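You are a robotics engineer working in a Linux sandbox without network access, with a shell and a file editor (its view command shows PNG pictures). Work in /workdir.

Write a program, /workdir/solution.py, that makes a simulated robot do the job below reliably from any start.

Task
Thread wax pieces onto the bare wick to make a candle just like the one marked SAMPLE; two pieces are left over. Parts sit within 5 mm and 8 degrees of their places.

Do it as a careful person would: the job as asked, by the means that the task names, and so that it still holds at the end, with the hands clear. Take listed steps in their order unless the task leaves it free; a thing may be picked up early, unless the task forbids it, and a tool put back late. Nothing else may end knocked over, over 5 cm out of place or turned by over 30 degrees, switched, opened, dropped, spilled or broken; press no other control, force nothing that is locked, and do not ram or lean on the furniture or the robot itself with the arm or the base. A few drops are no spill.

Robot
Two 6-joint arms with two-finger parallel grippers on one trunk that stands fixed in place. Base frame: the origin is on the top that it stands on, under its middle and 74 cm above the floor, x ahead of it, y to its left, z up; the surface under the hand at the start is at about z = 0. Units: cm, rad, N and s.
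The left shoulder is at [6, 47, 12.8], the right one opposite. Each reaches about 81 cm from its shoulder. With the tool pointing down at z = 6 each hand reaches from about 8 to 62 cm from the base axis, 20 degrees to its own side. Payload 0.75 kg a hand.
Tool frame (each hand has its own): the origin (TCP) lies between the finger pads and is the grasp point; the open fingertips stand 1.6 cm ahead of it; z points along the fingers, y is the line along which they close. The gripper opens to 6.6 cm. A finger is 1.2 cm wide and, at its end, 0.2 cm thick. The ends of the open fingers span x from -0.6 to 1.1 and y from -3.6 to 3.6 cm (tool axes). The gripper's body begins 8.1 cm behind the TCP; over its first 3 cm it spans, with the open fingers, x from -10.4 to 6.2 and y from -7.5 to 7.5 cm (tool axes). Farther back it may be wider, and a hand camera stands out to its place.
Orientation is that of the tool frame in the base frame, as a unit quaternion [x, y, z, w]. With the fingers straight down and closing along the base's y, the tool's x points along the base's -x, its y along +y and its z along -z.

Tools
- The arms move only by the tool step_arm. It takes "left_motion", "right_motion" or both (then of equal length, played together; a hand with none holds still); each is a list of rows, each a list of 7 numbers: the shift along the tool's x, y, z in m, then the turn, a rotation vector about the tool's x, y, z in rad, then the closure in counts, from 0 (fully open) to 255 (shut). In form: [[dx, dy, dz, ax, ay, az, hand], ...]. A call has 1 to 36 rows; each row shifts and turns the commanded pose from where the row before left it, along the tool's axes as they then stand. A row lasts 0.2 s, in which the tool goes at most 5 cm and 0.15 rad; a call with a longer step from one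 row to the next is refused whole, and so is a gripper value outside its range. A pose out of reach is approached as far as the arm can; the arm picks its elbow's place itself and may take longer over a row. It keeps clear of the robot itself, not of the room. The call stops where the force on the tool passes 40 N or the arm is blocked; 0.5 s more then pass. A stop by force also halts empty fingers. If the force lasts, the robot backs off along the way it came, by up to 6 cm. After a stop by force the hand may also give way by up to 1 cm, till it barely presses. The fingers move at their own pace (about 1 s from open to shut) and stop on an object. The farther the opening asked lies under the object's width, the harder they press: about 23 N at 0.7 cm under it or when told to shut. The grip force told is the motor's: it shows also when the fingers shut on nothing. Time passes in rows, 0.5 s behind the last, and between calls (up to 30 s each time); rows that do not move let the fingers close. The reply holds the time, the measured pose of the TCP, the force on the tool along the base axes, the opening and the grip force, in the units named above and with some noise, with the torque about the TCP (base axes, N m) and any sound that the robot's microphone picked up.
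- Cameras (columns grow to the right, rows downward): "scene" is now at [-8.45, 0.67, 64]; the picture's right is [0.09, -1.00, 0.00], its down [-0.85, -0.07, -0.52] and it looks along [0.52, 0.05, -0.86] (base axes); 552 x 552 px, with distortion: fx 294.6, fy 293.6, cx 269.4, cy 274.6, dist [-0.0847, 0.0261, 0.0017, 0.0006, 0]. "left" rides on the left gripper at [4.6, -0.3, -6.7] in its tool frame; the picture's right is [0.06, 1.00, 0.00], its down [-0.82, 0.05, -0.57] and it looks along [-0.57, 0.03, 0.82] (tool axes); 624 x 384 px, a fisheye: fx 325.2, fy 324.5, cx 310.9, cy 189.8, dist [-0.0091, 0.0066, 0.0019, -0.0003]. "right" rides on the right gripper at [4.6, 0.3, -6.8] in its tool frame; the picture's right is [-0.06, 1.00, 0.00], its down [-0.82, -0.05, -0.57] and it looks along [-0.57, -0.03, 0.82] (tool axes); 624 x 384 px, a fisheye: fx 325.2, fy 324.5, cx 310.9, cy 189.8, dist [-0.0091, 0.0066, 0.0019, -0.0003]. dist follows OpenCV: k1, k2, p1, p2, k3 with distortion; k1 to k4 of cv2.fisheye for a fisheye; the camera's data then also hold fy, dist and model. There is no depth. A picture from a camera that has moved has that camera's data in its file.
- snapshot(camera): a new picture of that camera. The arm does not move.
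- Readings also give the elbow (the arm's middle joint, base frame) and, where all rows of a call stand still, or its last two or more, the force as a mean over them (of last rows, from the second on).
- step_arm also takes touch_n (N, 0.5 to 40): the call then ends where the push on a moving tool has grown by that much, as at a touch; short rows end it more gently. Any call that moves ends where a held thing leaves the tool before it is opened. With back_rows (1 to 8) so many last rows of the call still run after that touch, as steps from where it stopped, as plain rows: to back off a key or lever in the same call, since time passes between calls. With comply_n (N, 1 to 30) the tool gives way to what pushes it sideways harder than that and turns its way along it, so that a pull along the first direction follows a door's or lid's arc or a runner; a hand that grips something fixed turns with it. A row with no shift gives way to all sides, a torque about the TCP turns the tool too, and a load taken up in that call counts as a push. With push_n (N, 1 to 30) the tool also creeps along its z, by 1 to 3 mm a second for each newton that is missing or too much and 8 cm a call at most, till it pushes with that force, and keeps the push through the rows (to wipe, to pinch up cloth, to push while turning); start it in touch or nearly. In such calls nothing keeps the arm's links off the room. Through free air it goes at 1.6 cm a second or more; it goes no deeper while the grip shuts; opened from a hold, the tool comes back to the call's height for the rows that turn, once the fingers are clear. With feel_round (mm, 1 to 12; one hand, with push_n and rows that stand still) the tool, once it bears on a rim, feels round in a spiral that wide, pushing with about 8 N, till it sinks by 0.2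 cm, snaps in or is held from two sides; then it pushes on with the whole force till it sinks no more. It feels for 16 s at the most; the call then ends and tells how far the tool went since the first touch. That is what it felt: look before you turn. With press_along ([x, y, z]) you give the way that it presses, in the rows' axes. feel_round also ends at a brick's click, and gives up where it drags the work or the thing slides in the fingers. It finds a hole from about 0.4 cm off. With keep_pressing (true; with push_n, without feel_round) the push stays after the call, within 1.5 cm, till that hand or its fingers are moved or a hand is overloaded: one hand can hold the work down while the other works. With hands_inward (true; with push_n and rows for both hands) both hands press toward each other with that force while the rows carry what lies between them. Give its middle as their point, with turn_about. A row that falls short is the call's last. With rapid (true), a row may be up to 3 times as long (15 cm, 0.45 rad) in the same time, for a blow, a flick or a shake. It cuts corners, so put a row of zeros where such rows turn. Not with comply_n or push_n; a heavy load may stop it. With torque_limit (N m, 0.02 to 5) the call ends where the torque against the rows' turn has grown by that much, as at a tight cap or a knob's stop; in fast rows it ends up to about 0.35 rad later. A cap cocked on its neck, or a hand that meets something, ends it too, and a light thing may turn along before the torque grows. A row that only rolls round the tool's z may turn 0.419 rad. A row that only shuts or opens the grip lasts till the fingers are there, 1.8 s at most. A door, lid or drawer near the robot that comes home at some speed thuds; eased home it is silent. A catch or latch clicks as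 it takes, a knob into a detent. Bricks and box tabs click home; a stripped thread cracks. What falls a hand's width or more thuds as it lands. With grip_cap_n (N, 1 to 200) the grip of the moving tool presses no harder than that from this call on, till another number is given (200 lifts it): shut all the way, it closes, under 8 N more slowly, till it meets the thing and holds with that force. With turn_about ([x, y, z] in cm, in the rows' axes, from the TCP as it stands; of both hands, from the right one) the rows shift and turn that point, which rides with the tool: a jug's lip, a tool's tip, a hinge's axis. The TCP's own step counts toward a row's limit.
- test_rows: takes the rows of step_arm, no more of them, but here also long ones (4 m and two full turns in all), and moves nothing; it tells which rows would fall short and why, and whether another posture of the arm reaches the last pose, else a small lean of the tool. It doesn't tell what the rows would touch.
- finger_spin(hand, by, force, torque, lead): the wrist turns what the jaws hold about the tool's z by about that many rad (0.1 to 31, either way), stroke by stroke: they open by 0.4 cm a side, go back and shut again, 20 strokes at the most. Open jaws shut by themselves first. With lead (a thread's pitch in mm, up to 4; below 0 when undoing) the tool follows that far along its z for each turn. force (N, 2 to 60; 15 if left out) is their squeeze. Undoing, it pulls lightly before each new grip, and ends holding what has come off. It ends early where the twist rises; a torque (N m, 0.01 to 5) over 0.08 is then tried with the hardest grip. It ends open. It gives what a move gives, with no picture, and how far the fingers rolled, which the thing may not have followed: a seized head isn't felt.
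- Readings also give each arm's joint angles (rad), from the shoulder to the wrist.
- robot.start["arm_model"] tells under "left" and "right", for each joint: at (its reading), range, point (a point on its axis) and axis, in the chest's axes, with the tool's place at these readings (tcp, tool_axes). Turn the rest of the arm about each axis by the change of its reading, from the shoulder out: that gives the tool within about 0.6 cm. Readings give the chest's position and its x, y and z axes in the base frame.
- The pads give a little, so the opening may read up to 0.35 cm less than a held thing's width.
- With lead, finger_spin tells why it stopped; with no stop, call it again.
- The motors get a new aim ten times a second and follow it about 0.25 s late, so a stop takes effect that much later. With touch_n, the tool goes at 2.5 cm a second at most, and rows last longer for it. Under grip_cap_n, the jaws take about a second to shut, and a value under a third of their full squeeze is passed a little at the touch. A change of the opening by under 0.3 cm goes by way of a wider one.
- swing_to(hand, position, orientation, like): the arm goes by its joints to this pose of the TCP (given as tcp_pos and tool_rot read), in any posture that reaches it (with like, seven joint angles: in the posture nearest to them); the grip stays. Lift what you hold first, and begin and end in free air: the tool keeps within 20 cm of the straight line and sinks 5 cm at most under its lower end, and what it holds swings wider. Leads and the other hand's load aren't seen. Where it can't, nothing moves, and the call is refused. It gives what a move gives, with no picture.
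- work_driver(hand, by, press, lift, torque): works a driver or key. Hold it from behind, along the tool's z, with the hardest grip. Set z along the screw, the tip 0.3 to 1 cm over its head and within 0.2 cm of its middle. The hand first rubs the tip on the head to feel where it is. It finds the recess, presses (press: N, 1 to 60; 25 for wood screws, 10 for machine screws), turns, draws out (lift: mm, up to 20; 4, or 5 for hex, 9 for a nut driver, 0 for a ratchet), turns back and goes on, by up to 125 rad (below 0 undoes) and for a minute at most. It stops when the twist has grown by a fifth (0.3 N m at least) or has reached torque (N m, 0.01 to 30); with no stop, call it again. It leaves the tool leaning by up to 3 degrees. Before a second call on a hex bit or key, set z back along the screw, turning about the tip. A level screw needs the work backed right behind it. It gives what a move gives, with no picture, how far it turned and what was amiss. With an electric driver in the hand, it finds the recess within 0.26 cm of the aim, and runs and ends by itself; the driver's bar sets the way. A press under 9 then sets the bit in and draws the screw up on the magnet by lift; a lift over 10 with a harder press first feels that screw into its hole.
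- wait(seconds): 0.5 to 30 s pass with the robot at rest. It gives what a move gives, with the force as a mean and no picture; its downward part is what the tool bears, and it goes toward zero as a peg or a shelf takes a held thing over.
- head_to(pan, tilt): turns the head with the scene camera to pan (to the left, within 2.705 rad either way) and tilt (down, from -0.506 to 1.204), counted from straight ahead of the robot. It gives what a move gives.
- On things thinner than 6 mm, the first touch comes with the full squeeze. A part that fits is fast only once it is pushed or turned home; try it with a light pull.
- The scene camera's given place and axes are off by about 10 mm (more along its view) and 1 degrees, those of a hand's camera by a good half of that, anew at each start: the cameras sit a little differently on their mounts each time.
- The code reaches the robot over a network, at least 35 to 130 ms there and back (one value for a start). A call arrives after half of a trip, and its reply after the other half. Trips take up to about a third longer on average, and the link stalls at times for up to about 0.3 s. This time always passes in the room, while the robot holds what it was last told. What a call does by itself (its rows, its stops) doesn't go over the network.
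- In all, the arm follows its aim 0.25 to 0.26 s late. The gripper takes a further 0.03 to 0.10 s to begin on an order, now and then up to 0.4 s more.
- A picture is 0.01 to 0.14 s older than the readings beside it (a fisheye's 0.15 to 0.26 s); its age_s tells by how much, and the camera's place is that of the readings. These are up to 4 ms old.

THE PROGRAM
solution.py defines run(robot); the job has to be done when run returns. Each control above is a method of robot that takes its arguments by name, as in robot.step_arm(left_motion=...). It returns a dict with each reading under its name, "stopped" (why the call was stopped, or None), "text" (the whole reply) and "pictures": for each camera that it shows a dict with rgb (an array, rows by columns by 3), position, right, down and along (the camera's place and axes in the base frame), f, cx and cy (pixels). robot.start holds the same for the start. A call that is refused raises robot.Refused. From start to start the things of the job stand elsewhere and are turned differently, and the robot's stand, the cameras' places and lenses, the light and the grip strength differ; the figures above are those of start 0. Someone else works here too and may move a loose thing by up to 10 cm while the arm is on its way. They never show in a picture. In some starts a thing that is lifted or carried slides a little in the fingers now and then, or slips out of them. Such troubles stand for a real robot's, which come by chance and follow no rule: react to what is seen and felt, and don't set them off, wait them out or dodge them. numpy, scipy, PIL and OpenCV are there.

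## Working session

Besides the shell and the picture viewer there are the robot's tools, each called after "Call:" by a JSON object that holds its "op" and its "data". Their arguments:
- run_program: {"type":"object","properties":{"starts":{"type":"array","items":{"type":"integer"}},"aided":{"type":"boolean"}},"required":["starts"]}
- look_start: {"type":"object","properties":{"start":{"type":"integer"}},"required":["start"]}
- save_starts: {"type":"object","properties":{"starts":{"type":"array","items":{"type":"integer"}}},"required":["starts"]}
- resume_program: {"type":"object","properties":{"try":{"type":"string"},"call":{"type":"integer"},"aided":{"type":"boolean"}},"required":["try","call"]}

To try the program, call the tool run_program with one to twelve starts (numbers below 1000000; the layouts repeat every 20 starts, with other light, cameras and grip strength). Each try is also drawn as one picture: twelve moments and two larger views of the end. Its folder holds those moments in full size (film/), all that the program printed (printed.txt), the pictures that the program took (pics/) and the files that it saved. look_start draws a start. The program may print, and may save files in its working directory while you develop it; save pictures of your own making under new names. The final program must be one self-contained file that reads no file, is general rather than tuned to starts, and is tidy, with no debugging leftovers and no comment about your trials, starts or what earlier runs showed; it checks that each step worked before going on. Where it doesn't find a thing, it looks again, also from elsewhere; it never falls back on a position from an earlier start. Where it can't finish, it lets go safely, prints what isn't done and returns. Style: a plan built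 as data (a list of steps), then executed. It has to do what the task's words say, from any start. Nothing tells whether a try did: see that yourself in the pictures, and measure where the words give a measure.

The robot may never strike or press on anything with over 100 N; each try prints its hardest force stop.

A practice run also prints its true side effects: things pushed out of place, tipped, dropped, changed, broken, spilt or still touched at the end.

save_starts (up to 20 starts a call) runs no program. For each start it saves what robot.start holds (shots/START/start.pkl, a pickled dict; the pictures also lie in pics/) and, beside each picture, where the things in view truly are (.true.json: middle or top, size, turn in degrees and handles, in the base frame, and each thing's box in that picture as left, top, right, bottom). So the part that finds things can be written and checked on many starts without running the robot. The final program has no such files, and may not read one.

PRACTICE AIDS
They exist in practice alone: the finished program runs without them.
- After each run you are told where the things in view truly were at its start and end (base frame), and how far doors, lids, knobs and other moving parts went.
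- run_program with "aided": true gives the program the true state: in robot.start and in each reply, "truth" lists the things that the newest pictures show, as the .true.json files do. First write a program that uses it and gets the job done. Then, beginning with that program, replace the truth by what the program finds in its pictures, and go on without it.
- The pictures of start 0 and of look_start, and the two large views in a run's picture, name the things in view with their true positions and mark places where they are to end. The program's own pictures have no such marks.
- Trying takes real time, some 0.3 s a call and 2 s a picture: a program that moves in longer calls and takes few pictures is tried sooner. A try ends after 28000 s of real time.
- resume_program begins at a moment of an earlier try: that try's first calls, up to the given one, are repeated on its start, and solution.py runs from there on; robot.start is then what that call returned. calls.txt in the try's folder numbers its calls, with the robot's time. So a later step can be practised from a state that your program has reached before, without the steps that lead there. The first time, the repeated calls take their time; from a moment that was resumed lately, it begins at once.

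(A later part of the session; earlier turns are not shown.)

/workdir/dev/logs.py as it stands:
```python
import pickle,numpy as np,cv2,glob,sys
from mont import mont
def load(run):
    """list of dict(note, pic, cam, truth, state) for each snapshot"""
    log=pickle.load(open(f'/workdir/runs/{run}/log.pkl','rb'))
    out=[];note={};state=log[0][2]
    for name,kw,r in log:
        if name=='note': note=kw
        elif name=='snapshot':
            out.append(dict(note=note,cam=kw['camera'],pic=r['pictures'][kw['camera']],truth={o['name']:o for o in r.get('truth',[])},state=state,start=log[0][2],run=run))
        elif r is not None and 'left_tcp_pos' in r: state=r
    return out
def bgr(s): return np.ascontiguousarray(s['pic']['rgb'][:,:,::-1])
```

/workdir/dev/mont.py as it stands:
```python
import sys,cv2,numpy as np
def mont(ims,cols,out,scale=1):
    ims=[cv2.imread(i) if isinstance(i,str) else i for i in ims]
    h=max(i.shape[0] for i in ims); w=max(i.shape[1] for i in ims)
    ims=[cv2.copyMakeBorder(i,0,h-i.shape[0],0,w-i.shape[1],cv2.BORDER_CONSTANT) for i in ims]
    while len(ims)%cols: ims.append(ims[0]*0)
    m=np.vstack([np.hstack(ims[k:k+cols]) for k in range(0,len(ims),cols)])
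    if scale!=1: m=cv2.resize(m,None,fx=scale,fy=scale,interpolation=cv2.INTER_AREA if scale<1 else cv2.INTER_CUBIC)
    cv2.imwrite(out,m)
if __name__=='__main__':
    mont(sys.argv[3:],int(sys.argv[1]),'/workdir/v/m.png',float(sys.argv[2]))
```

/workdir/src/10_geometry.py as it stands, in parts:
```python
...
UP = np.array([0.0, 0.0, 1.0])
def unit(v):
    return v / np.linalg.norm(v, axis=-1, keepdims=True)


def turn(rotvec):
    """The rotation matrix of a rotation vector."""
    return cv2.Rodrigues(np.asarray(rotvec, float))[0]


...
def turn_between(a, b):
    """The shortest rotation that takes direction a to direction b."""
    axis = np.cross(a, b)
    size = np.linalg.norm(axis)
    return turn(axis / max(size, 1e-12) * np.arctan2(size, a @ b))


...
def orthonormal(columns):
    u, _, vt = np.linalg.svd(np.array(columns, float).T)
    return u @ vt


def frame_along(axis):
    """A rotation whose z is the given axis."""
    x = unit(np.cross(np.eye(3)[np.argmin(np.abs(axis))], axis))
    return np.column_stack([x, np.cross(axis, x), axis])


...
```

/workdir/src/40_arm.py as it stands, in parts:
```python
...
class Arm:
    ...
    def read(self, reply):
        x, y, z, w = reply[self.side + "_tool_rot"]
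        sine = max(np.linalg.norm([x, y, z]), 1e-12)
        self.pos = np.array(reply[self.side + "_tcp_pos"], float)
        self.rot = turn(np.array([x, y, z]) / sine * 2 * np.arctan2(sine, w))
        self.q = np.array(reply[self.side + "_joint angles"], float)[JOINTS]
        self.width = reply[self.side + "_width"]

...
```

View /workdir/v/m.png

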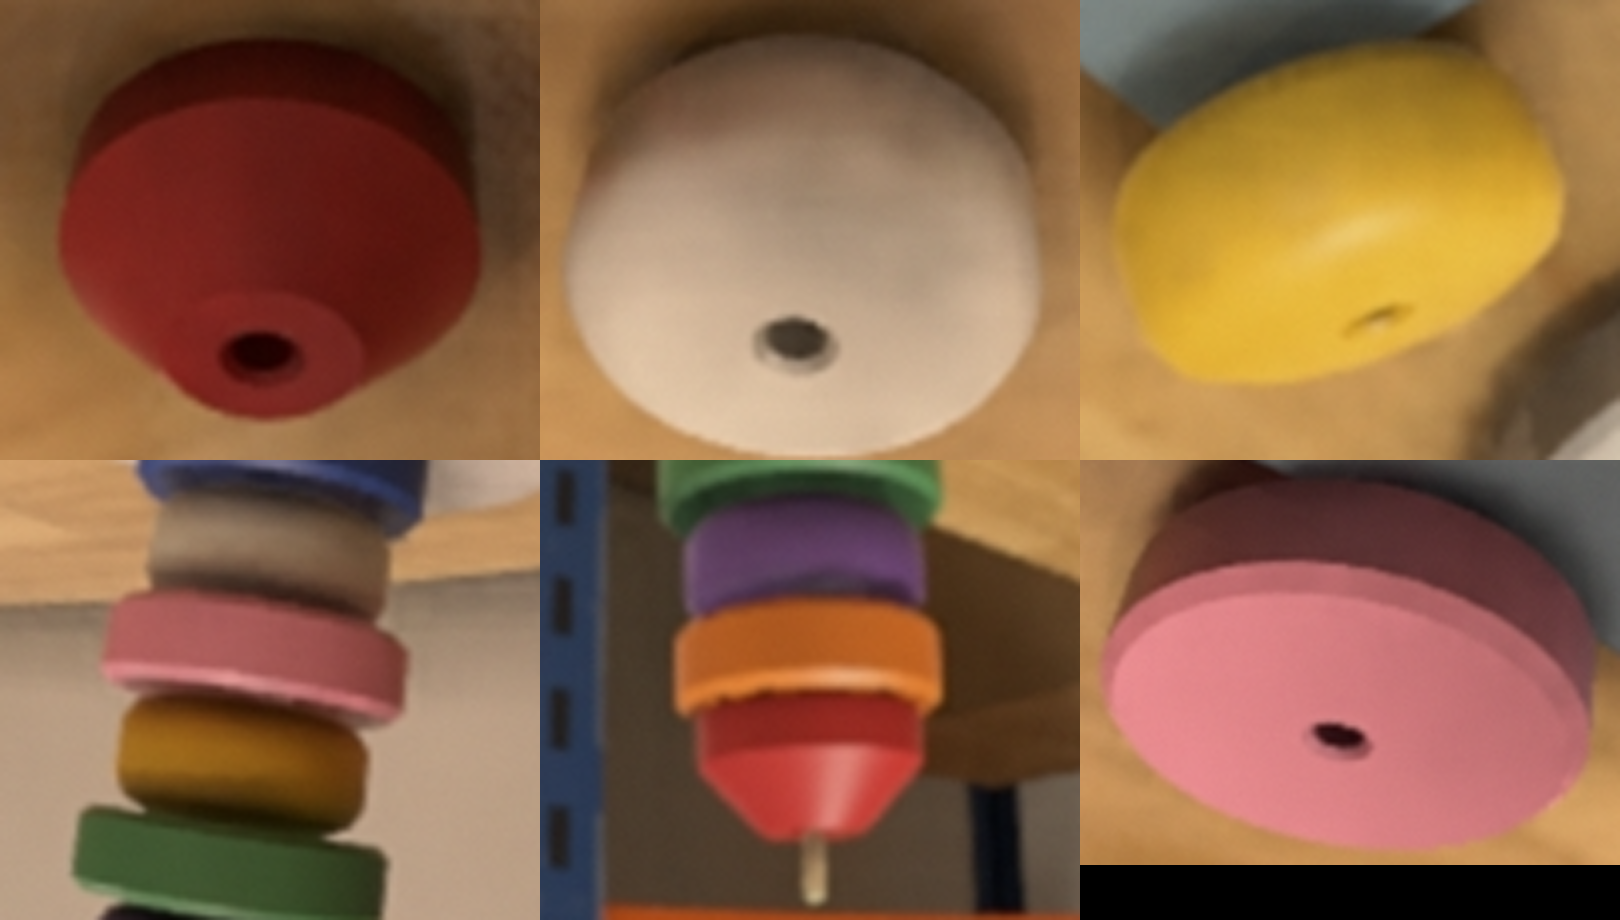

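```bash
cd /workdir/src; cat > 20_camera.py <<'EOF'


# ------------------------------------------------------------------ pictures

# Hue (degrees), its tolerance, and the least saturation, in log-chroma round white.
HUES = {
    "red": (0, 20, 0.66), "pink": (14, 24, 0.27), "purple": (62, 26, 0.3), "blue": (112, 24, 0.36),
    "green": (222, 36, 0.3), "yellow": (282, 11, 0.68), "orange": (312, 13, 0.66),
}
WOOD_CHROMA = np.array([0.2, -0.38])


def soft(x):
    """A ramp from 0 at x = -1 to 1 at x = 1."""
    return np.clip(0.5 + 0.5 * x, 0, 1)


def log_chroma(rgb):
    logs = np.log(rgb + 5.0)
    return np.stack([logs[..., 0] - logs[..., 1], logs[..., 2] - logs[..., 1]], axis=-1)


class Picture:
    """A picture with its lens, and its colours freed of the camera's cast."""

    def __init__(self, data, cast=None):
        self.rgb = data["rgb"].astype(np.float32)
        self.pos = np.array(data["position"], float)
        self.rot = orthonormal([data["right"], data["down"], data["along"]])
        self.focal = np.array([data["f"], data.get("fy", data["f"])])
        self.centre = np.array([data["cx"], data["cy"]])
        self.dist = np.r_[data.get("dist", []), np.zeros(5)]
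        self.fisheye = data.get("model") == "fisheye"
        smooth = cv2.GaussianBlur(self.rgb, (0, 0), 0.8)
        self.cast = self.table_cast(smooth) if cast is None else cast
        self.chroma = log_chroma(smooth) - self.cast
        self.hue = np.degrees(np.arctan2(self.chroma[..., 1], self.chroma[..., 0]))
        self.saturation = np.linalg.norm(self.chroma, axis=2)
        self.light = smooth.max(axis=2)
        self.root = np.sqrt(self.rgb + 4)

    def table_cast(self, smooth):
        """The chroma of white, judged from the wooden top that fills most of the view."""
        grid = np.mgrid[2:56:0.7, -40:40:0.7, 0:1].reshape(3, -1).T
        local = self.to_camera(grid)
        at = self.pixel(local[local[:, 2] > 0.4 * np.linalg.norm(local, axis=1)])
        colours = self.sample(smooth, at[self.shows(at)])
        chroma = log_chroma(colours[colours.max(axis=1) > 90])
        warm = chroma[chroma[:, 0] - chroma[:, 1] > 0.35]
        return np.median(warm, axis=0) - WOOD_CHROMA if len(warm) > 20 else np.array([0.08, -0.1])

    def to_camera(self, points):
        return (np.asarray(points) - self.pos) @ self.rot

    def to_base(self, points):
        return np.asarray(points) @ self.rot.T + self.pos

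    def pixel(self, points):
        """Where points, given in the camera's frame, show in the picture."""
        k = self.dist
        if self.fisheye:
            off = np.hypot(points[..., 0], points[..., 1]) + 1e-12
            angle = np.arctan2(off, points[..., 2])
            bent = angle * np.polyval([k[3], k[2], k[1], k[0], 1], angle ** 2)
            return points[..., :2] * (bent / off)[..., None] * self.focal + self.centre
        x, y = points[..., 0] / points[..., 2], points[..., 1] / points[..., 2]
        r2 = x * x + y * y
        gain = np.polyval([k[4], k[1], k[0], 1], r2)
        return np.stack([x * gain + 2 * k[2] * x * y + k[3] * (r2 + 2 * x * x),
                         y * gain + k[2] * (r2 + 2 * y * y) + 2 * k[3] * x * y], axis=-1) * self.focal + self.centre

    def ray(self, pixel):
        """The direction, in the camera's frame, that a pixel looks along."""
        flat = (np.asarray(pixel, float) - self.centre) / self.focal
        for _ in range(10):
            depth = np.ones(flat.shape[:-1] + (1,))
            if self.fisheye:
                angle = np.linalg.norm(flat, axis=-1, keepdims=True) + 1e-9
                depth = angle / np.tan(angle)
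            ray = unit(np.concatenate([flat, depth], axis=-1))
            flat = flat + (pixel - self.pixel(ray)) / self.focal
        return ray

    def on_level(self, pixel, height):
        """The point of the base frame at that height which a pixel shows."""
        ray = self.ray(pixel) @ self.rot.T
        return self.pos + ray * (height - self.pos[2]) / ray[..., 2:]

    def shows(self, pixel, margin=1):
        rows, columns = self.light.shape
        x, y = pixel[..., 0], pixel[..., 1]
        return (x >= margin) & (y >= margin) & (x <= columns - 1 - margin) & (y <= rows - 1 - margin)

    @staticmethod
    def sample(image, pixel):
        """The image between its pixels."""
        if image.ndim == 3:
            return np.stack([Picture.sample(image[..., k], pixel) for k in range(image.shape[2])], axis=-1)
        return ndimage.map_coordinates(image, [pixel[..., 1], pixel[..., 0]], order=1, mode="nearest")

    def likeness(self, colour):
        """For each pixel, from 0 to 1, how much it is of that colour."""
        if colour == "white":
            tint = np.linalg.norm(self.chroma - np.array([0.05, -0.05]), axis=2)
            return soft((0.2 - tint) / 0.07) * soft((self.light - 75) / 20)
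        if colour == "board":
            tint = np.linalg.norm(self.chroma - np.array([-0.17, 0.13]), axis=2)
            return soft((0.13 - tint) / 0.04) * soft((self.light - 55) / 15)
        hue, tolerance, least = HUES[colour]
        off = np.abs((self.hue - hue + 180) % 360 - 180)
        like = soft((tolerance - off) / 5) * soft((self.saturation - least) / 0.1) * soft((self.light - 36) / 10)
        return like * soft((0.8 - self.saturation) / 0.1) if colour == "pink" else like
EOF
cat > 30_solids.py <<'EOF'


# ------------------------------------------------------------------ round things in pictures

@dataclass(frozen=True)
class Shape:
    """A convex round thing: its rings as (radius, height over its middle)."""
    name: str
    rings: tuple

    @property
    def radius(self):
        return max(r for r, _ in self.rings)

    @property
    def height(self):
        return 2 * max(z for _, z in self.rings)


def mirrored(*rings):
    return tuple((r, s * z) for r, z in rings for s in (1, -1))


DISC = Shape("disc", mirrored((2.7, 0.55), (2.5, 0.75)))
SMALL_DISC = Shape("small disc", mirrored((2.4, 0.55), (2.2, 0.75)))
BEAD = Shape("bead", mirrored((2.2, 0.6), (1.9, 0.9), (1.3, 1.1)))
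CONE = Shape("cone", ((1.9, -1.1), (2.0, -1.0), (2.0, -0.2), (0.85, 1.1)))
DISH = Shape("dish", mirrored((5.5, 0.5), (5.4, 0.6)))


@dataclass
class Sighting:
    """Where a round thing is in a camera's frame, and how well the picture bears that out."""
    centre: np.ndarray
    axis: np.ndarray
    support: float = 0.0
    fill: float = 0.0

    @property
    def score(self):
        return self.support * self.fill


def outline(shape, centre, axis, count=96):
    """Points of a thing that lie on its outline as the camera sees it, evenly spaced."""
    angles = np.linspace(0, 2 * np.pi, 72, endpoint=False)
    frame = frame_along(axis)
    circle = np.column_stack([np.cos(angles), np.sin(angles)]) @ frame[:, :2].T
    points = np.vstack([centre + r * circle + z * axis for r, z in shape.rings])
    seen = points @ frame_along(unit(centre))
    flat = seen[:, :2] / np.maximum(seen[:, 2:], 0.5)
    hull = cv2.convexHull((1000 * flat).astype(np.float32), returnPoints=False).ravel()
    hull = np.r_[hull, hull[0]]
    way = np.r_[0, np.cumsum(np.linalg.norm(np.diff(flat[hull], axis=0), axis=1))]
    at = np.linspace(0, way[-1], count, endpoint=False)
    return np.column_stack([np.interp(at, way, points[hull, k]) for k in range(3)])


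def outward(pixels):
    along = unit(np.roll(pixels, -1, axis=0) - np.roll(pixels, 1, axis=0))
    normals = np.column_stack([along[:, 1], -along[:, 0]])
    return normals * np.sign(np.sum(normals * (pixels - pixels.mean(axis=0))))


def find_edges(picture, like, pixels, normals, reach):
    """Along each normal, the offset at which the thing's colour ends, and how plain that is."""
    steps = np.arange(-reach - 3, reach + 3.1, 0.5)
    at = pixels[:, None] + steps[:, None] * normals[:, None]
    colour, member = picture.sample(picture.root, at), picture.sample(like, at)
    slope = ndimage.gaussian_filter1d(colour, 1.6, axis=1, order=1) * 2
    shade = unit(ndimage.gaussian_filter1d(colour, 1.6, axis=1))
    brightening = np.sum(slope * shade, axis=2)
    strength = np.sqrt(0.25 * brightening ** 2 + 2 * np.maximum(np.sum(slope ** 2, axis=2) - brightening ** 2, 0))
    member = ndimage.uniform_filter1d(member, 5, axis=1)
    inside, outside = member[:, :-12], member[:, 12:]
    middle = strength[:, 6:-6]
    peak = (middle >= strength[:, 5:-7]) & (middle > strength[:, 7:-5])
    merit = peak * np.tanh(middle / 0.5) * (0.15 + 0.85 * inside) * (1 - 0.75 * outside)
    best = np.argmax(merit * np.exp(-0.5 * (steps[6:-6] / reach) ** 2), axis=1)
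    rows = np.arange(len(best))
    before, here, after = (strength[rows, best + 6 + k] for k in (-1, 0, 1))
    fine = np.clip(0.5 * (before - after) / np.minimum(before - 2 * here + after, -1e-6), -0.5, 0.5)
    return steps[best + 6] + 0.5 * fine, merit[rows, best] * picture.shows(pixels, 2)


def silhouette(picture, shape, sighting):
    mask = np.zeros(picture.light.shape, np.uint8)
    pixels = picture.pixel(outline(shape, sighting.centre, sighting.axis, 48))
    return cv2.fillPoly(mask, [np.round(pixels * 8).astype(np.int32)], 1, shift=3).astype(bool)


def fit_outline(picture, like, shape, guess, axis_doubt=0.15, reaches=(10, 7, 5, 3, 2, 2)):
    """Shifts and tips a guess until the thing's outline lies on the picture's edges."""
    centre, axis = guess.centre.copy(), guess.axis.copy()
    for reach in reaches:
        points = outline(shape, centre, axis)
        pixels = picture.pixel(points)
        normals = outward(pixels)
        offsets, merit = find_edges(picture, like, pixels, normals, reach)
        tips = frame_along(axis)[:, :2].T
        motions = [np.tile(e, (len(points), 1)) for e in np.eye(3)] + [np.cross(t, points - centre) for t in tips]
        slopes = np.column_stack([np.sum((picture.pixel(points + 1e-3 * m) - pixels) * normals, axis=1) / 1e-3
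                                  for m in motions])
        prior = np.diag([0.3, 0.3, 0.3] + 2 * [1 / axis_doubt])
        pull = np.r_[0, 0, 0, tips @ np.cross(axis, guess.axis) / axis_doubt]
        change = np.zeros(5)
        for spread in np.maximum(0.6, reach * np.array([0.6, 0.4, 0.25, 0.2])):
            weight = np.sqrt(merit) / (1 + ((offsets - slopes @ change) / spread) ** 2) * 0.6 / spread
            change = np.linalg.lstsq(np.vstack([slopes * weight[:, None], prior]),
                                     np.r_[offsets * weight, pull], rcond=None)[0]
        centre, axis = centre + change[:3], turn(change[3:] @ tips) @ axis
        if centre[2] < 3:
            return Sighting(guess.centre, guess.axis)
    agree = (np.abs(offsets - slopes @ change) < 1.0) & (merit > 0.08)
    found = Sighting(centre, axis, float(agree.mean()))
    inside = silhouette(picture, shape, found)
    found.fill = float(like[inside].mean()) if inside.any() else 0.0
    return found


def likely_places(picture, like, shape, guess, within, count=3):
    """Guesses shifted to where a patch of the colour has the thing's outline; within is in cm."""
    pixels = picture.pixel(outline(shape, guess.centre, guess.axis, 48))
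    middle = pixels.mean(axis=0)
    half = int(1.3 * np.abs(pixels - middle).max()) + 3
    masks = [cv2.fillPoly(np.zeros((2 * half + 1,) * 2, np.float32),
                          [np.round((pixels - middle) * grow + half).astype(np.int32)], 1) for grow in (0.92, 1.08, 1.3)]
    ring = masks[2] - masks[1]
    kernel = masks[0] / masks[0].sum() - 0.6 * ring / max(ring.sum(), 1)
    match = cv2.filter2D(like.astype(np.float32), -1, kernel, borderType=cv2.BORDER_CONSTANT)
    rows, columns = np.indices(match.shape)
    distance = np.linalg.norm(guess.centre)
    away = np.hypot(columns - middle[0], rows - middle[1]) * distance / picture.focal[0] / within
    match = np.where(away < 1, match - 0.1 * away ** 2, -1)
    places = []
    for _ in range(count):
        row, column = np.unravel_index(np.argmax(match), match.shape)
        if match[row, column] < 0.12:
            break
        swing = turn_between(picture.ray(middle), picture.ray(np.array([column, row], float)))
        places.append(Sighting(swing @ guess.centre, guess.axis))
        match[np.hypot(columns - column, rows - row) < 0.7 * half] = -1
    return places


def sight(picture, colour, shape, guess, within, axis_doubt=0.15):
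    """The best fit of a thing of that colour and shape near a guess, or None."""
    if guess.centre[2] < 3:
        return None
    like = picture.likeness(colour)
    fits = [fit_outline(picture, like, shape, place, axis_doubt) for place in
            likely_places(picture, like, shape, guess, within)]
    best = max(fits, key=lambda fit: fit.score, default=None)
    if best is None:
        return None
    return max(best, fit_outline(picture, like, shape, best, axis_doubt), key=lambda fit: fit.score)
EOF
cd ../dev; cat > lib.py <<'EOF'
import glob as _g
for _f in sorted(_g.glob('/workdir/src/*.py')):
    exec(compile(open(_f).read(), _f, 'exec'))
np.set_printoptions(suppress=True,linewidth=200,precision=2)
def shape_of(name):
    if 'dish' in name: return DISH
    return SMALL_DISC if 'orange' in name else {'disc':DISC,'bead':BEAD,'cone':CONE}[name.split()[2]]
def draw(im,P,shape,s,k=1,col=(0,255,0)):
    for p in P.pixel(outline(shape,s.centre,s.axis,60)):
        cv2.circle(im,(int((p[0]+.5)*k),int((p[1]+.5)*k)),1,col,-1)
    p=P.pixel(s.centre+s.axis*shape.height/2);cv2.circle(im,(int((p[0]+.5)*k),int((p[1]+.5)*k)),2,(0,255,255),-1)
def crop(P,shape,s,size=220,txt='',col=(0,255,0)):
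    px=P.pixel(outline(shape,s.centre,s.axis,60));m=px.mean(0);h=np.abs(px-m).max()*1.25;k=size/2/h
    M=np.array([[k,0,size/2-k*m[0]],[0,k,size/2-k*m[1]]])
    im=cv2.warpAffine(P.rgb[:,:,::-1].astype(np.uint8),M,(size,size),flags=cv2.INTER_CUBIC)
    for p in px: cv2.circle(im,tuple((M@[*p,1]).round().astype(int)),1,col,-1)
    cv2.circle(im,tuple((M@[*P.pixel(s.centre+s.axis*shape.height/2),1]).round().astype(int)),2,(0,255,255),-1)
    cv2.putText(im,txt,(2,12),0,.42,(255,255,255))
    return im
EOF
cat > t1.py <<'EOF'
from logs import *; from lib import *
import time
ims=[]
for run in ['005_start0','005_start2','005_start8','005_start12']:
    S=load(run)
    cast={c:Picture(p).cast for c,p in S[0]['start']['pictures'].items()}
    print(run,cast)
    for s in S:
        n=s['note']
        if n['what'] not in('look','hover'): continue
        P=Picture(s['pic'],cast[s['cam']]); o=s['truth'].get(n['piece'])
        if o is None: continue
        sh=shape_of(n['piece']); t=time.time()
        g=Sighting(P.to_camera(o['centre']),UP@P.rot)
        f=sight(P,n['piece'].split()[0],sh,g,4)
        if f is None: print(n,'none');ims.append(crop(P,sh,g,160,'none',(0,0,255)));continue
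        ax=P.rot@f.axis
        if f.score<.75 or run=='005_start8': print(s['cam'][0],n['what'][0],'%-16s'%n['piece'],'sup %.2f fill %.2f'%(f.support,f.fill),'err',P.to_base(f.centre)-o['centre'],'d %.2f'%(np.linalg.norm(f.centre)-np.linalg.norm(g.centre)),'axis cam',np.degrees(np.cross(g.axis,f.axis)),o['tilt'],'%.2fs'%(time.time()-t),Picture(s['pic']).cast-cast[s['cam']])
        ims.append(crop(P,sh,f,160,'%.2f %.2f'%(f.support,f.fill)))
mont(ims,10,'../v/m.png')
EOF
python3 t1.py
```

```text
Traceback (most recent call last):
  File "/workdir/dev/t1.py", line 6, in <module>
    cast={c:Picture(p).cast for c,p in S[0]['start']['pictures'].items()}
            ~~~~~~~^^^
  File "/workdir/src/20_camera.py", line 35, in __init__
    self.cast = self.table_cast(smooth) if cast is None else cast
                ~~~~~~~~~~~~~~~^^^^^^^^
  File "/workdir/src/20_camera.py", line 47, in table_cast
    colours = self.sample(smooth, at[self.shows(at)])
                                     ~~~~~~~~~~^^^^
  File "/workdir/src/20_camera.py", line 90, in shows
    rows, columns = self.light.shape
                    ^^^^^^^^^^
AttributeError: 'Picture' object has no attribute 'light'
```

View /workdir/v/m.png

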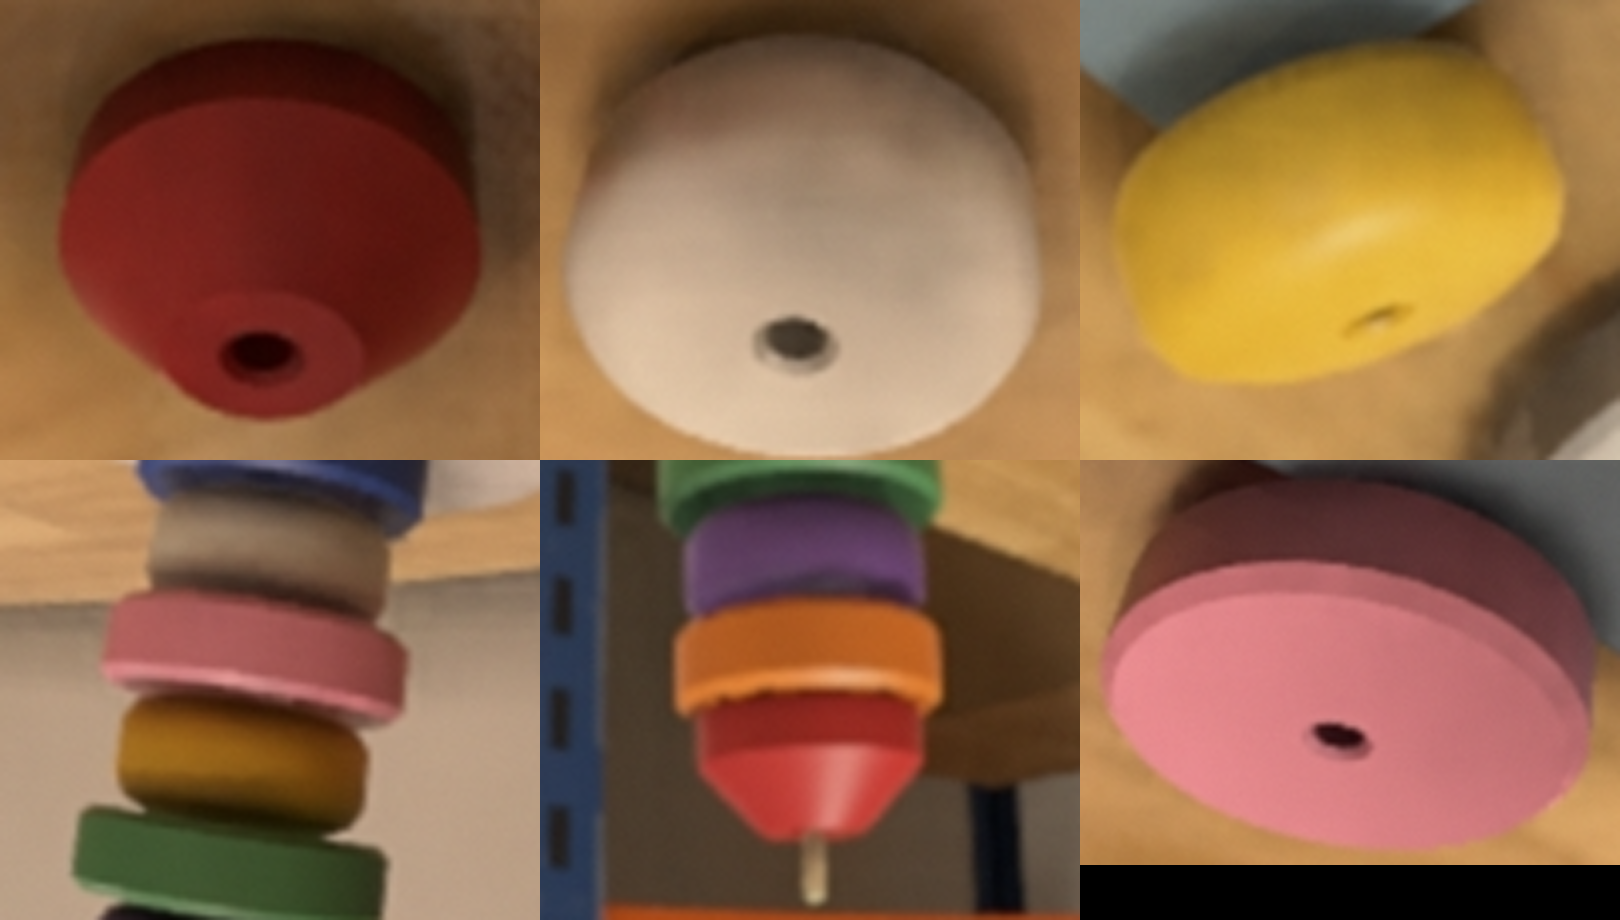

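```bash
cd /workdir/dev; sed -i 's/rows, columns = self.light.shape/rows, columns = self.rgb.shape[:2]/' ../src/20_camera.py; python3 t1.py
```

```text
005_start0 {'scene': array([ 0.08, -0.12]), 'right': array([ 0.03, -0.09]), 'left': array([ 0.06, -0.1 ])}
l h white wax bead   sup 0.79 fill 0.90 err [ 1.49 -1.15 -0.63] d 1.83 axis cam [-0.09 -1.32 -2.31] 0 0.13s [-0.04  0.13]
l h white wax disc   sup 0.55 fill 0.91 err [ 1.61 -0.57 -0.03] d 1.21 axis cam [ 8.11 -0.83 -1.86] 0 0.13s [-0.03  0.1 ]
005_start2 {'scene': array([ 0.03, -0.06]), 'right': array([ 0.05, -0.1 ]), 'left': array([ 0.05, -0.11])}
l l white wax bead   sup 0.71 fill 0.99 err [-0.07 -0.06 -0.44] d 0.34 axis cam [5.52 1.06 1.67] 0 0.09s [-0.02  0.05]
l h white wax bead   sup 0.68 fill 0.94 err [0.12 0.48 0.11] d -0.37 axis cam [ 3.52 -0.18 -0.45] 0 0.09s [-0.03  0.08]
l h white wax disc   sup 0.69 fill 0.99 err [0.28 0.58 0.35] d -0.49 axis cam [10.71  0.03 -0.5 ] 0 0.09s [-0.02  0.07]
r h green wax bead   sup 0.86 fill 0.87 err [-0.96 -0.29  0.02] d -0.15 axis cam [ 0.88 -0.59 -0.98] 0 0.09s [-0.03  0.08]
005_start8 {'scene': array([ 0.06, -0.12]), 'right': array([ 0.05, -0.1 ]), 'left': array([ 0.11, -0.12])}
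l l blue wax disc    sup 0.99 fill 0.89 err [ 0.25  0.42 -0.85] d 0.40 axis cam [0.06 1.19 2.14] 0 0.13s [-0.04  0.09]
l h blue wax disc    sup 0.98 fill 0.85 err [ 0.24  0.36 -0.21] d -0.01 axis cam [0.01 1.15 1.99] 0 0.13s [-0.05  0.13]
l l white wax bead   sup 0.90 fill 0.91 err [ 0.55  0.48 -0.65] d 0.21 axis cam [-4.62 -0.12 -0.01] 0 0.10s [-0. -0.]
l h white wax bead   sup 0.90 fill 0.94 err [ 0.36  0.31 -0.15] d -0.06 axis cam [-2.79  0.19  0.46] 0 0.09s [0.   0.01]
l l pink wax disc    sup 0.97 fill 0.93 err [ 0.21  0.57 -0.6 ] d 0.12 axis cam [9.64 3.67 5.99] 12 0.10s [-0.02  0.05]
l h pink wax disc    sup 0.97 fill 0.95 err [ 0.17  0.28 -0.08] d -0.14 axis cam [9.97 3.73 6.17] 12 0.09s [-0.02  0.05]
l l green wax disc   sup 0.99 fill 0.88 err [-0.5   0.01 -0.47] d 0.21 axis cam [0.14 0.27 0.48] 0 0.09s [-0.02  0.07]
l h green wax disc   sup 0.89 fill 0.85 err [-0.2   0.02 -0.12] d 0.02 axis cam [0.15 0.46 0.82] 0 0.09s [-0.03  0.09]
l l orange wax disc  sup 1.00 fill 0.95 err [ 0.21  0.46 -0.51] d 0.09 axis cam [0.67 1.16 2.05] 0 0.09s [-0.03  0.08]
l h orange wax disc  sup 0.98 fill 0.96 err [ 0.33  0.18 -0.28] d 0.14 axis cam [-0.35  1.21  2.07] 0 0.10s [-0.04  0.11]
l l red wax cone     sup 1.00 fill 0.85 err [-0.12  0.23 -0.54] d 0.21 axis cam [-0.71  1.31  2.38] 0 0.09s [-0.    0.01]
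l h red wax cone     sup 0.99 fill 0.85 err [-0.04  0.2  -0.02] d -0.10 axis cam [-1.16  1.18  2.09] 0 0.09s [-0.01  0.03]
l l white wax disc   sup 0.97 fill 0.94 err [-0.15  0.4  -0.39] d -0.00 axis cam [-0.36  1.26  2.29] 0 0.10s [-0.02  0.06]
l h white wax disc   sup 0.99 fill 0.89 err [ 0.03  0.22 -0.07] d -0.05 axis cam [-0.04  1.13  1.97] 0 0.09s [-0.03  0.1 ]
r l yellow wax bead  sup 0.94 fill 0.91 err [-0.06  0.6  -1.53] d 1.42 axis cam [ 17.9   -8.15 -13.48] 29 0.09s [ 0.01 -0.  ]
r h yellow wax bead  sup 0.89 fill 0.95 err [-0.22  0.81 -0.76] d 0.94 axis cam [ 18.23  -8.6  -13.79] 29 0.10s [0.   0.01]
r l purple wax bead  sup 1.00 fill 0.94 err [ 0.03  0.22 -1.32] d 1.05 axis cam [-0.43  0.36  0.64] 0 0.09s [-0.    0.02]
r h purple wax bead  sup 0.96 fill 0.95 err [-0.14  0.57 -0.6 ] d 0.63 axis cam [-0.11  0.1   0.17] 0 0.09s [-0.01  0.06]
r l green wax bead   sup 1.00 fill 0.95 err [-0.13 -0.11 -1.74] d 1.17 axis cam [-1.2   0.3   0.51] 0 0.09s [-0.    0.01]
r h green wax bead   sup 0.94 fill 0.95 err [-0.34  0.25 -1.03] d 0.92 axis cam [0.19 0.32 0.57] 0 0.09s [-0.    0.03]
005_start12 {'scene': array([ 0.06, -0.09]), 'right': array([ 0.08, -0.12]), 'left': array([ 0.1 , -0.12])}
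l l white wax bead   sup 0.56 fill 0.98 err [-0.3  -0.36 -0.72] d 0.73 axis cam [3.2  1.87 3.34] 30 0.09s [-0.03  0.07]
l h white wax bead   sup 0.45 fill 0.92 err [ 0.09 -0.23 -0.07] d 0.22 axis cam [-0.99  1.72  3.01] 30 0.10s [-0.03  0.07]
```

View /workdir/v/m.png

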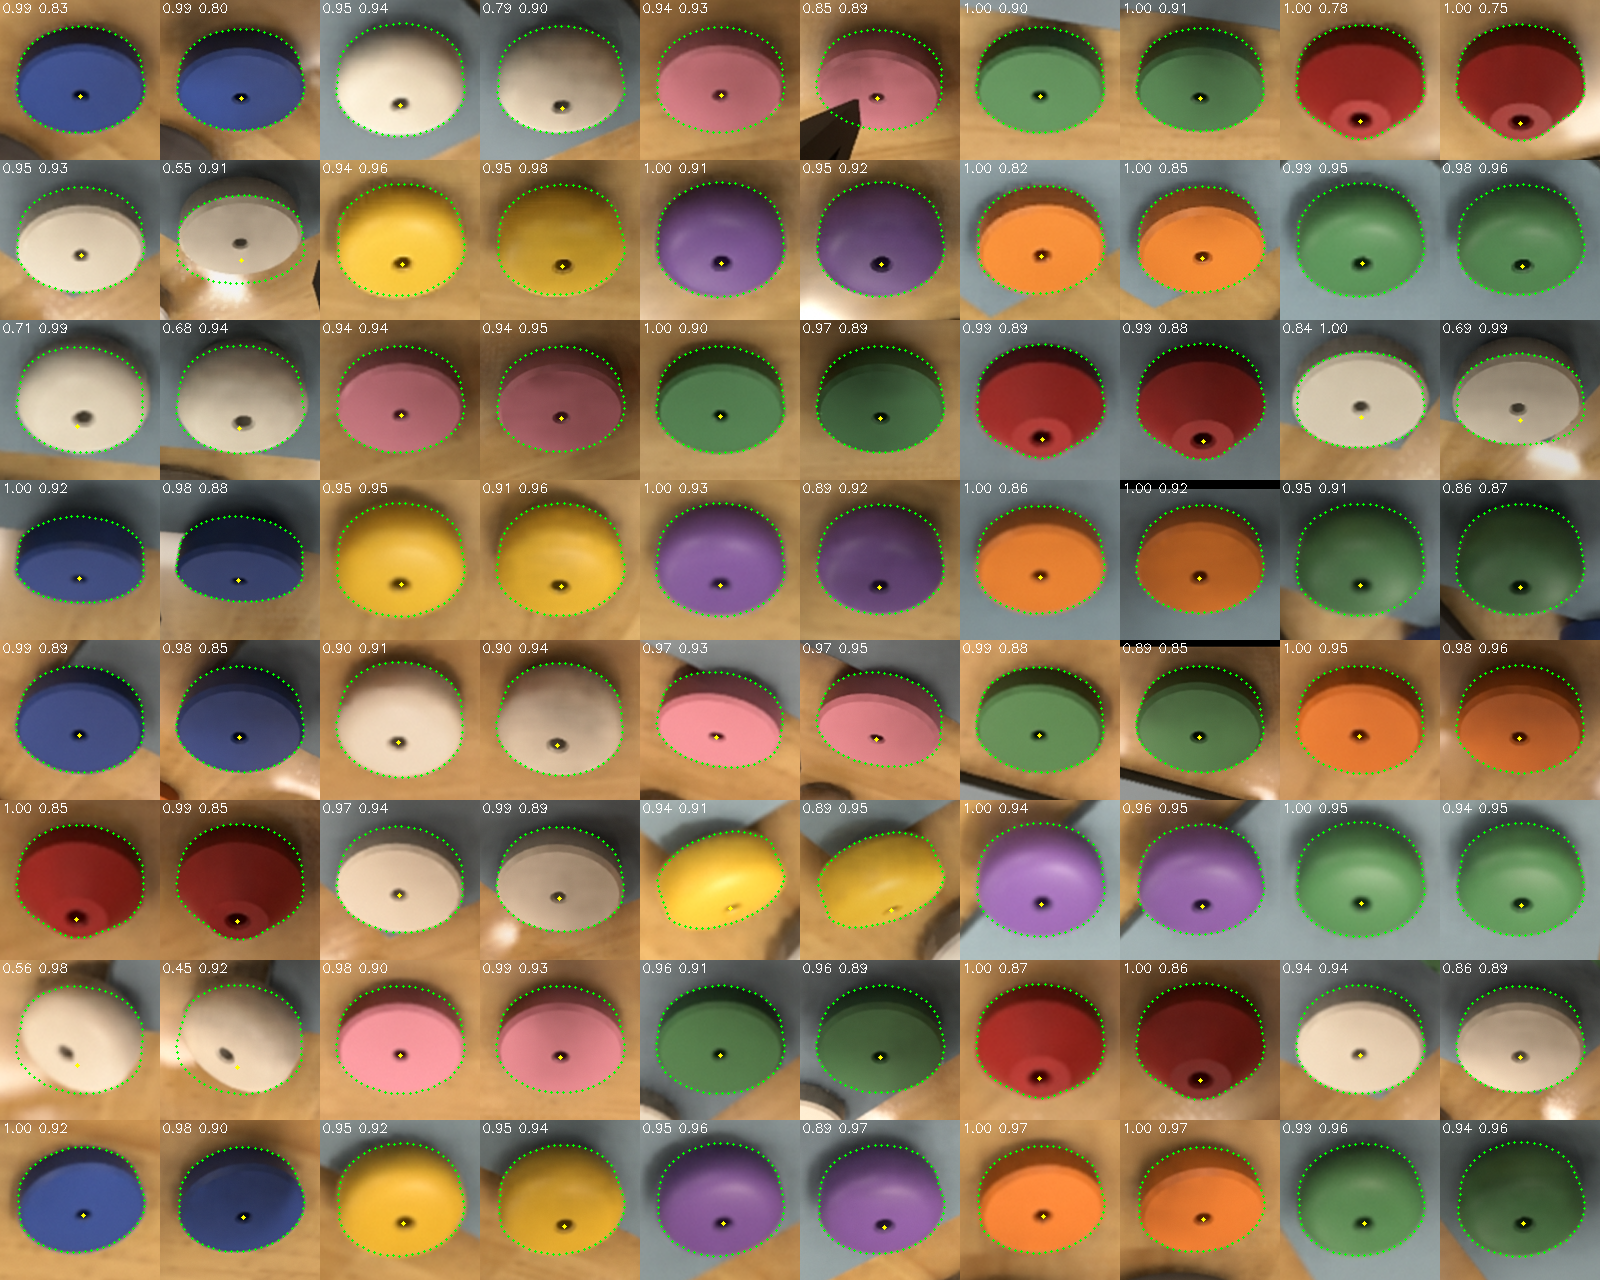

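```bash
cd /workdir/dev; cat > t2.py <<'EOF'
from logs import *; from lib import *
import collections
A=collections.defaultdict(list)
for run in ['005_start0','005_start2','005_start8','005_start12']:
    S=load(run)
    cast={c:Picture(p).cast for c,p in S[0]['start']['pictures'].items()}
    for s in S:
        n=s['note']
        if n['what'] not in('look','hover'): continue
        P=Picture(s['pic'],cast[s['cam']]); o=s['truth'].get(n['piece'])
        if o is None: continue
        sh=shape_of(n['piece']);col=n['piece'].split()[0]
        f=sight(P,col,sh,Sighting(P.to_camera(o['centre']),UP@P.rot),4)
        if f.support<.88: continue
        m=silhouette(P,sh,f).astype(np.uint8)
        ins=cv2.erode(m,np.ones((7,7)))>0; out=(cv2.dilate(m,np.ones((31,31)))>0)&~(cv2.dilate(m,np.ones((7,7)))>0)
        A[col].append(np.c_[P.chroma[ins],P.light[ins]]); A['out'].append(np.c_[P.chroma[out],P.light[out]])
        dk=(P.light<70)&(np.indices(m.shape)[0]>250)&((np.indices(m.shape)[1]<130)|(np.indices(m.shape)[1]>500))
        A['fing'].append(np.c_[P.chroma[dk],P.light[dk]][::20])
ims=[]
cols=dict(white=(255,255,255),red=(0,0,255),pink=(200,150,255),purple=(255,0,180),blue=(255,80,0),green=(0,255,0),yellow=(0,255,255),orange=(0,140,255),out=(90,120,120),fing=(255,255,0))
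for lo,hi in ((20,50),(50,90),(90,256)):
    im=np.zeros((520,520,3),np.uint8)
    for k in ['out','fing']+[c for c in cols if c not in('out','fing')]:
        a=np.vstack(A[k]);a=a[(a[:,2]>=lo)&(a[:,2]<hi)];a=a[np.random.permutation(len(a))[:(20000 if k=='out' else 2500)]]
        x=(a[:,0]*200+200).astype(int).clip(0,519);y=(220-a[:,1]*200).astype(int).clip(0,519);im[y,x]=cols[k]
    for r in (.2,.4,.6,.8,1.):cv2.circle(im,(200,220),int(r*200),(60,60,60))
    ims.append(im)
mont(ims,3,'../v/m.png')
EOF
python3 t2.py
```

```text
(no output)
```

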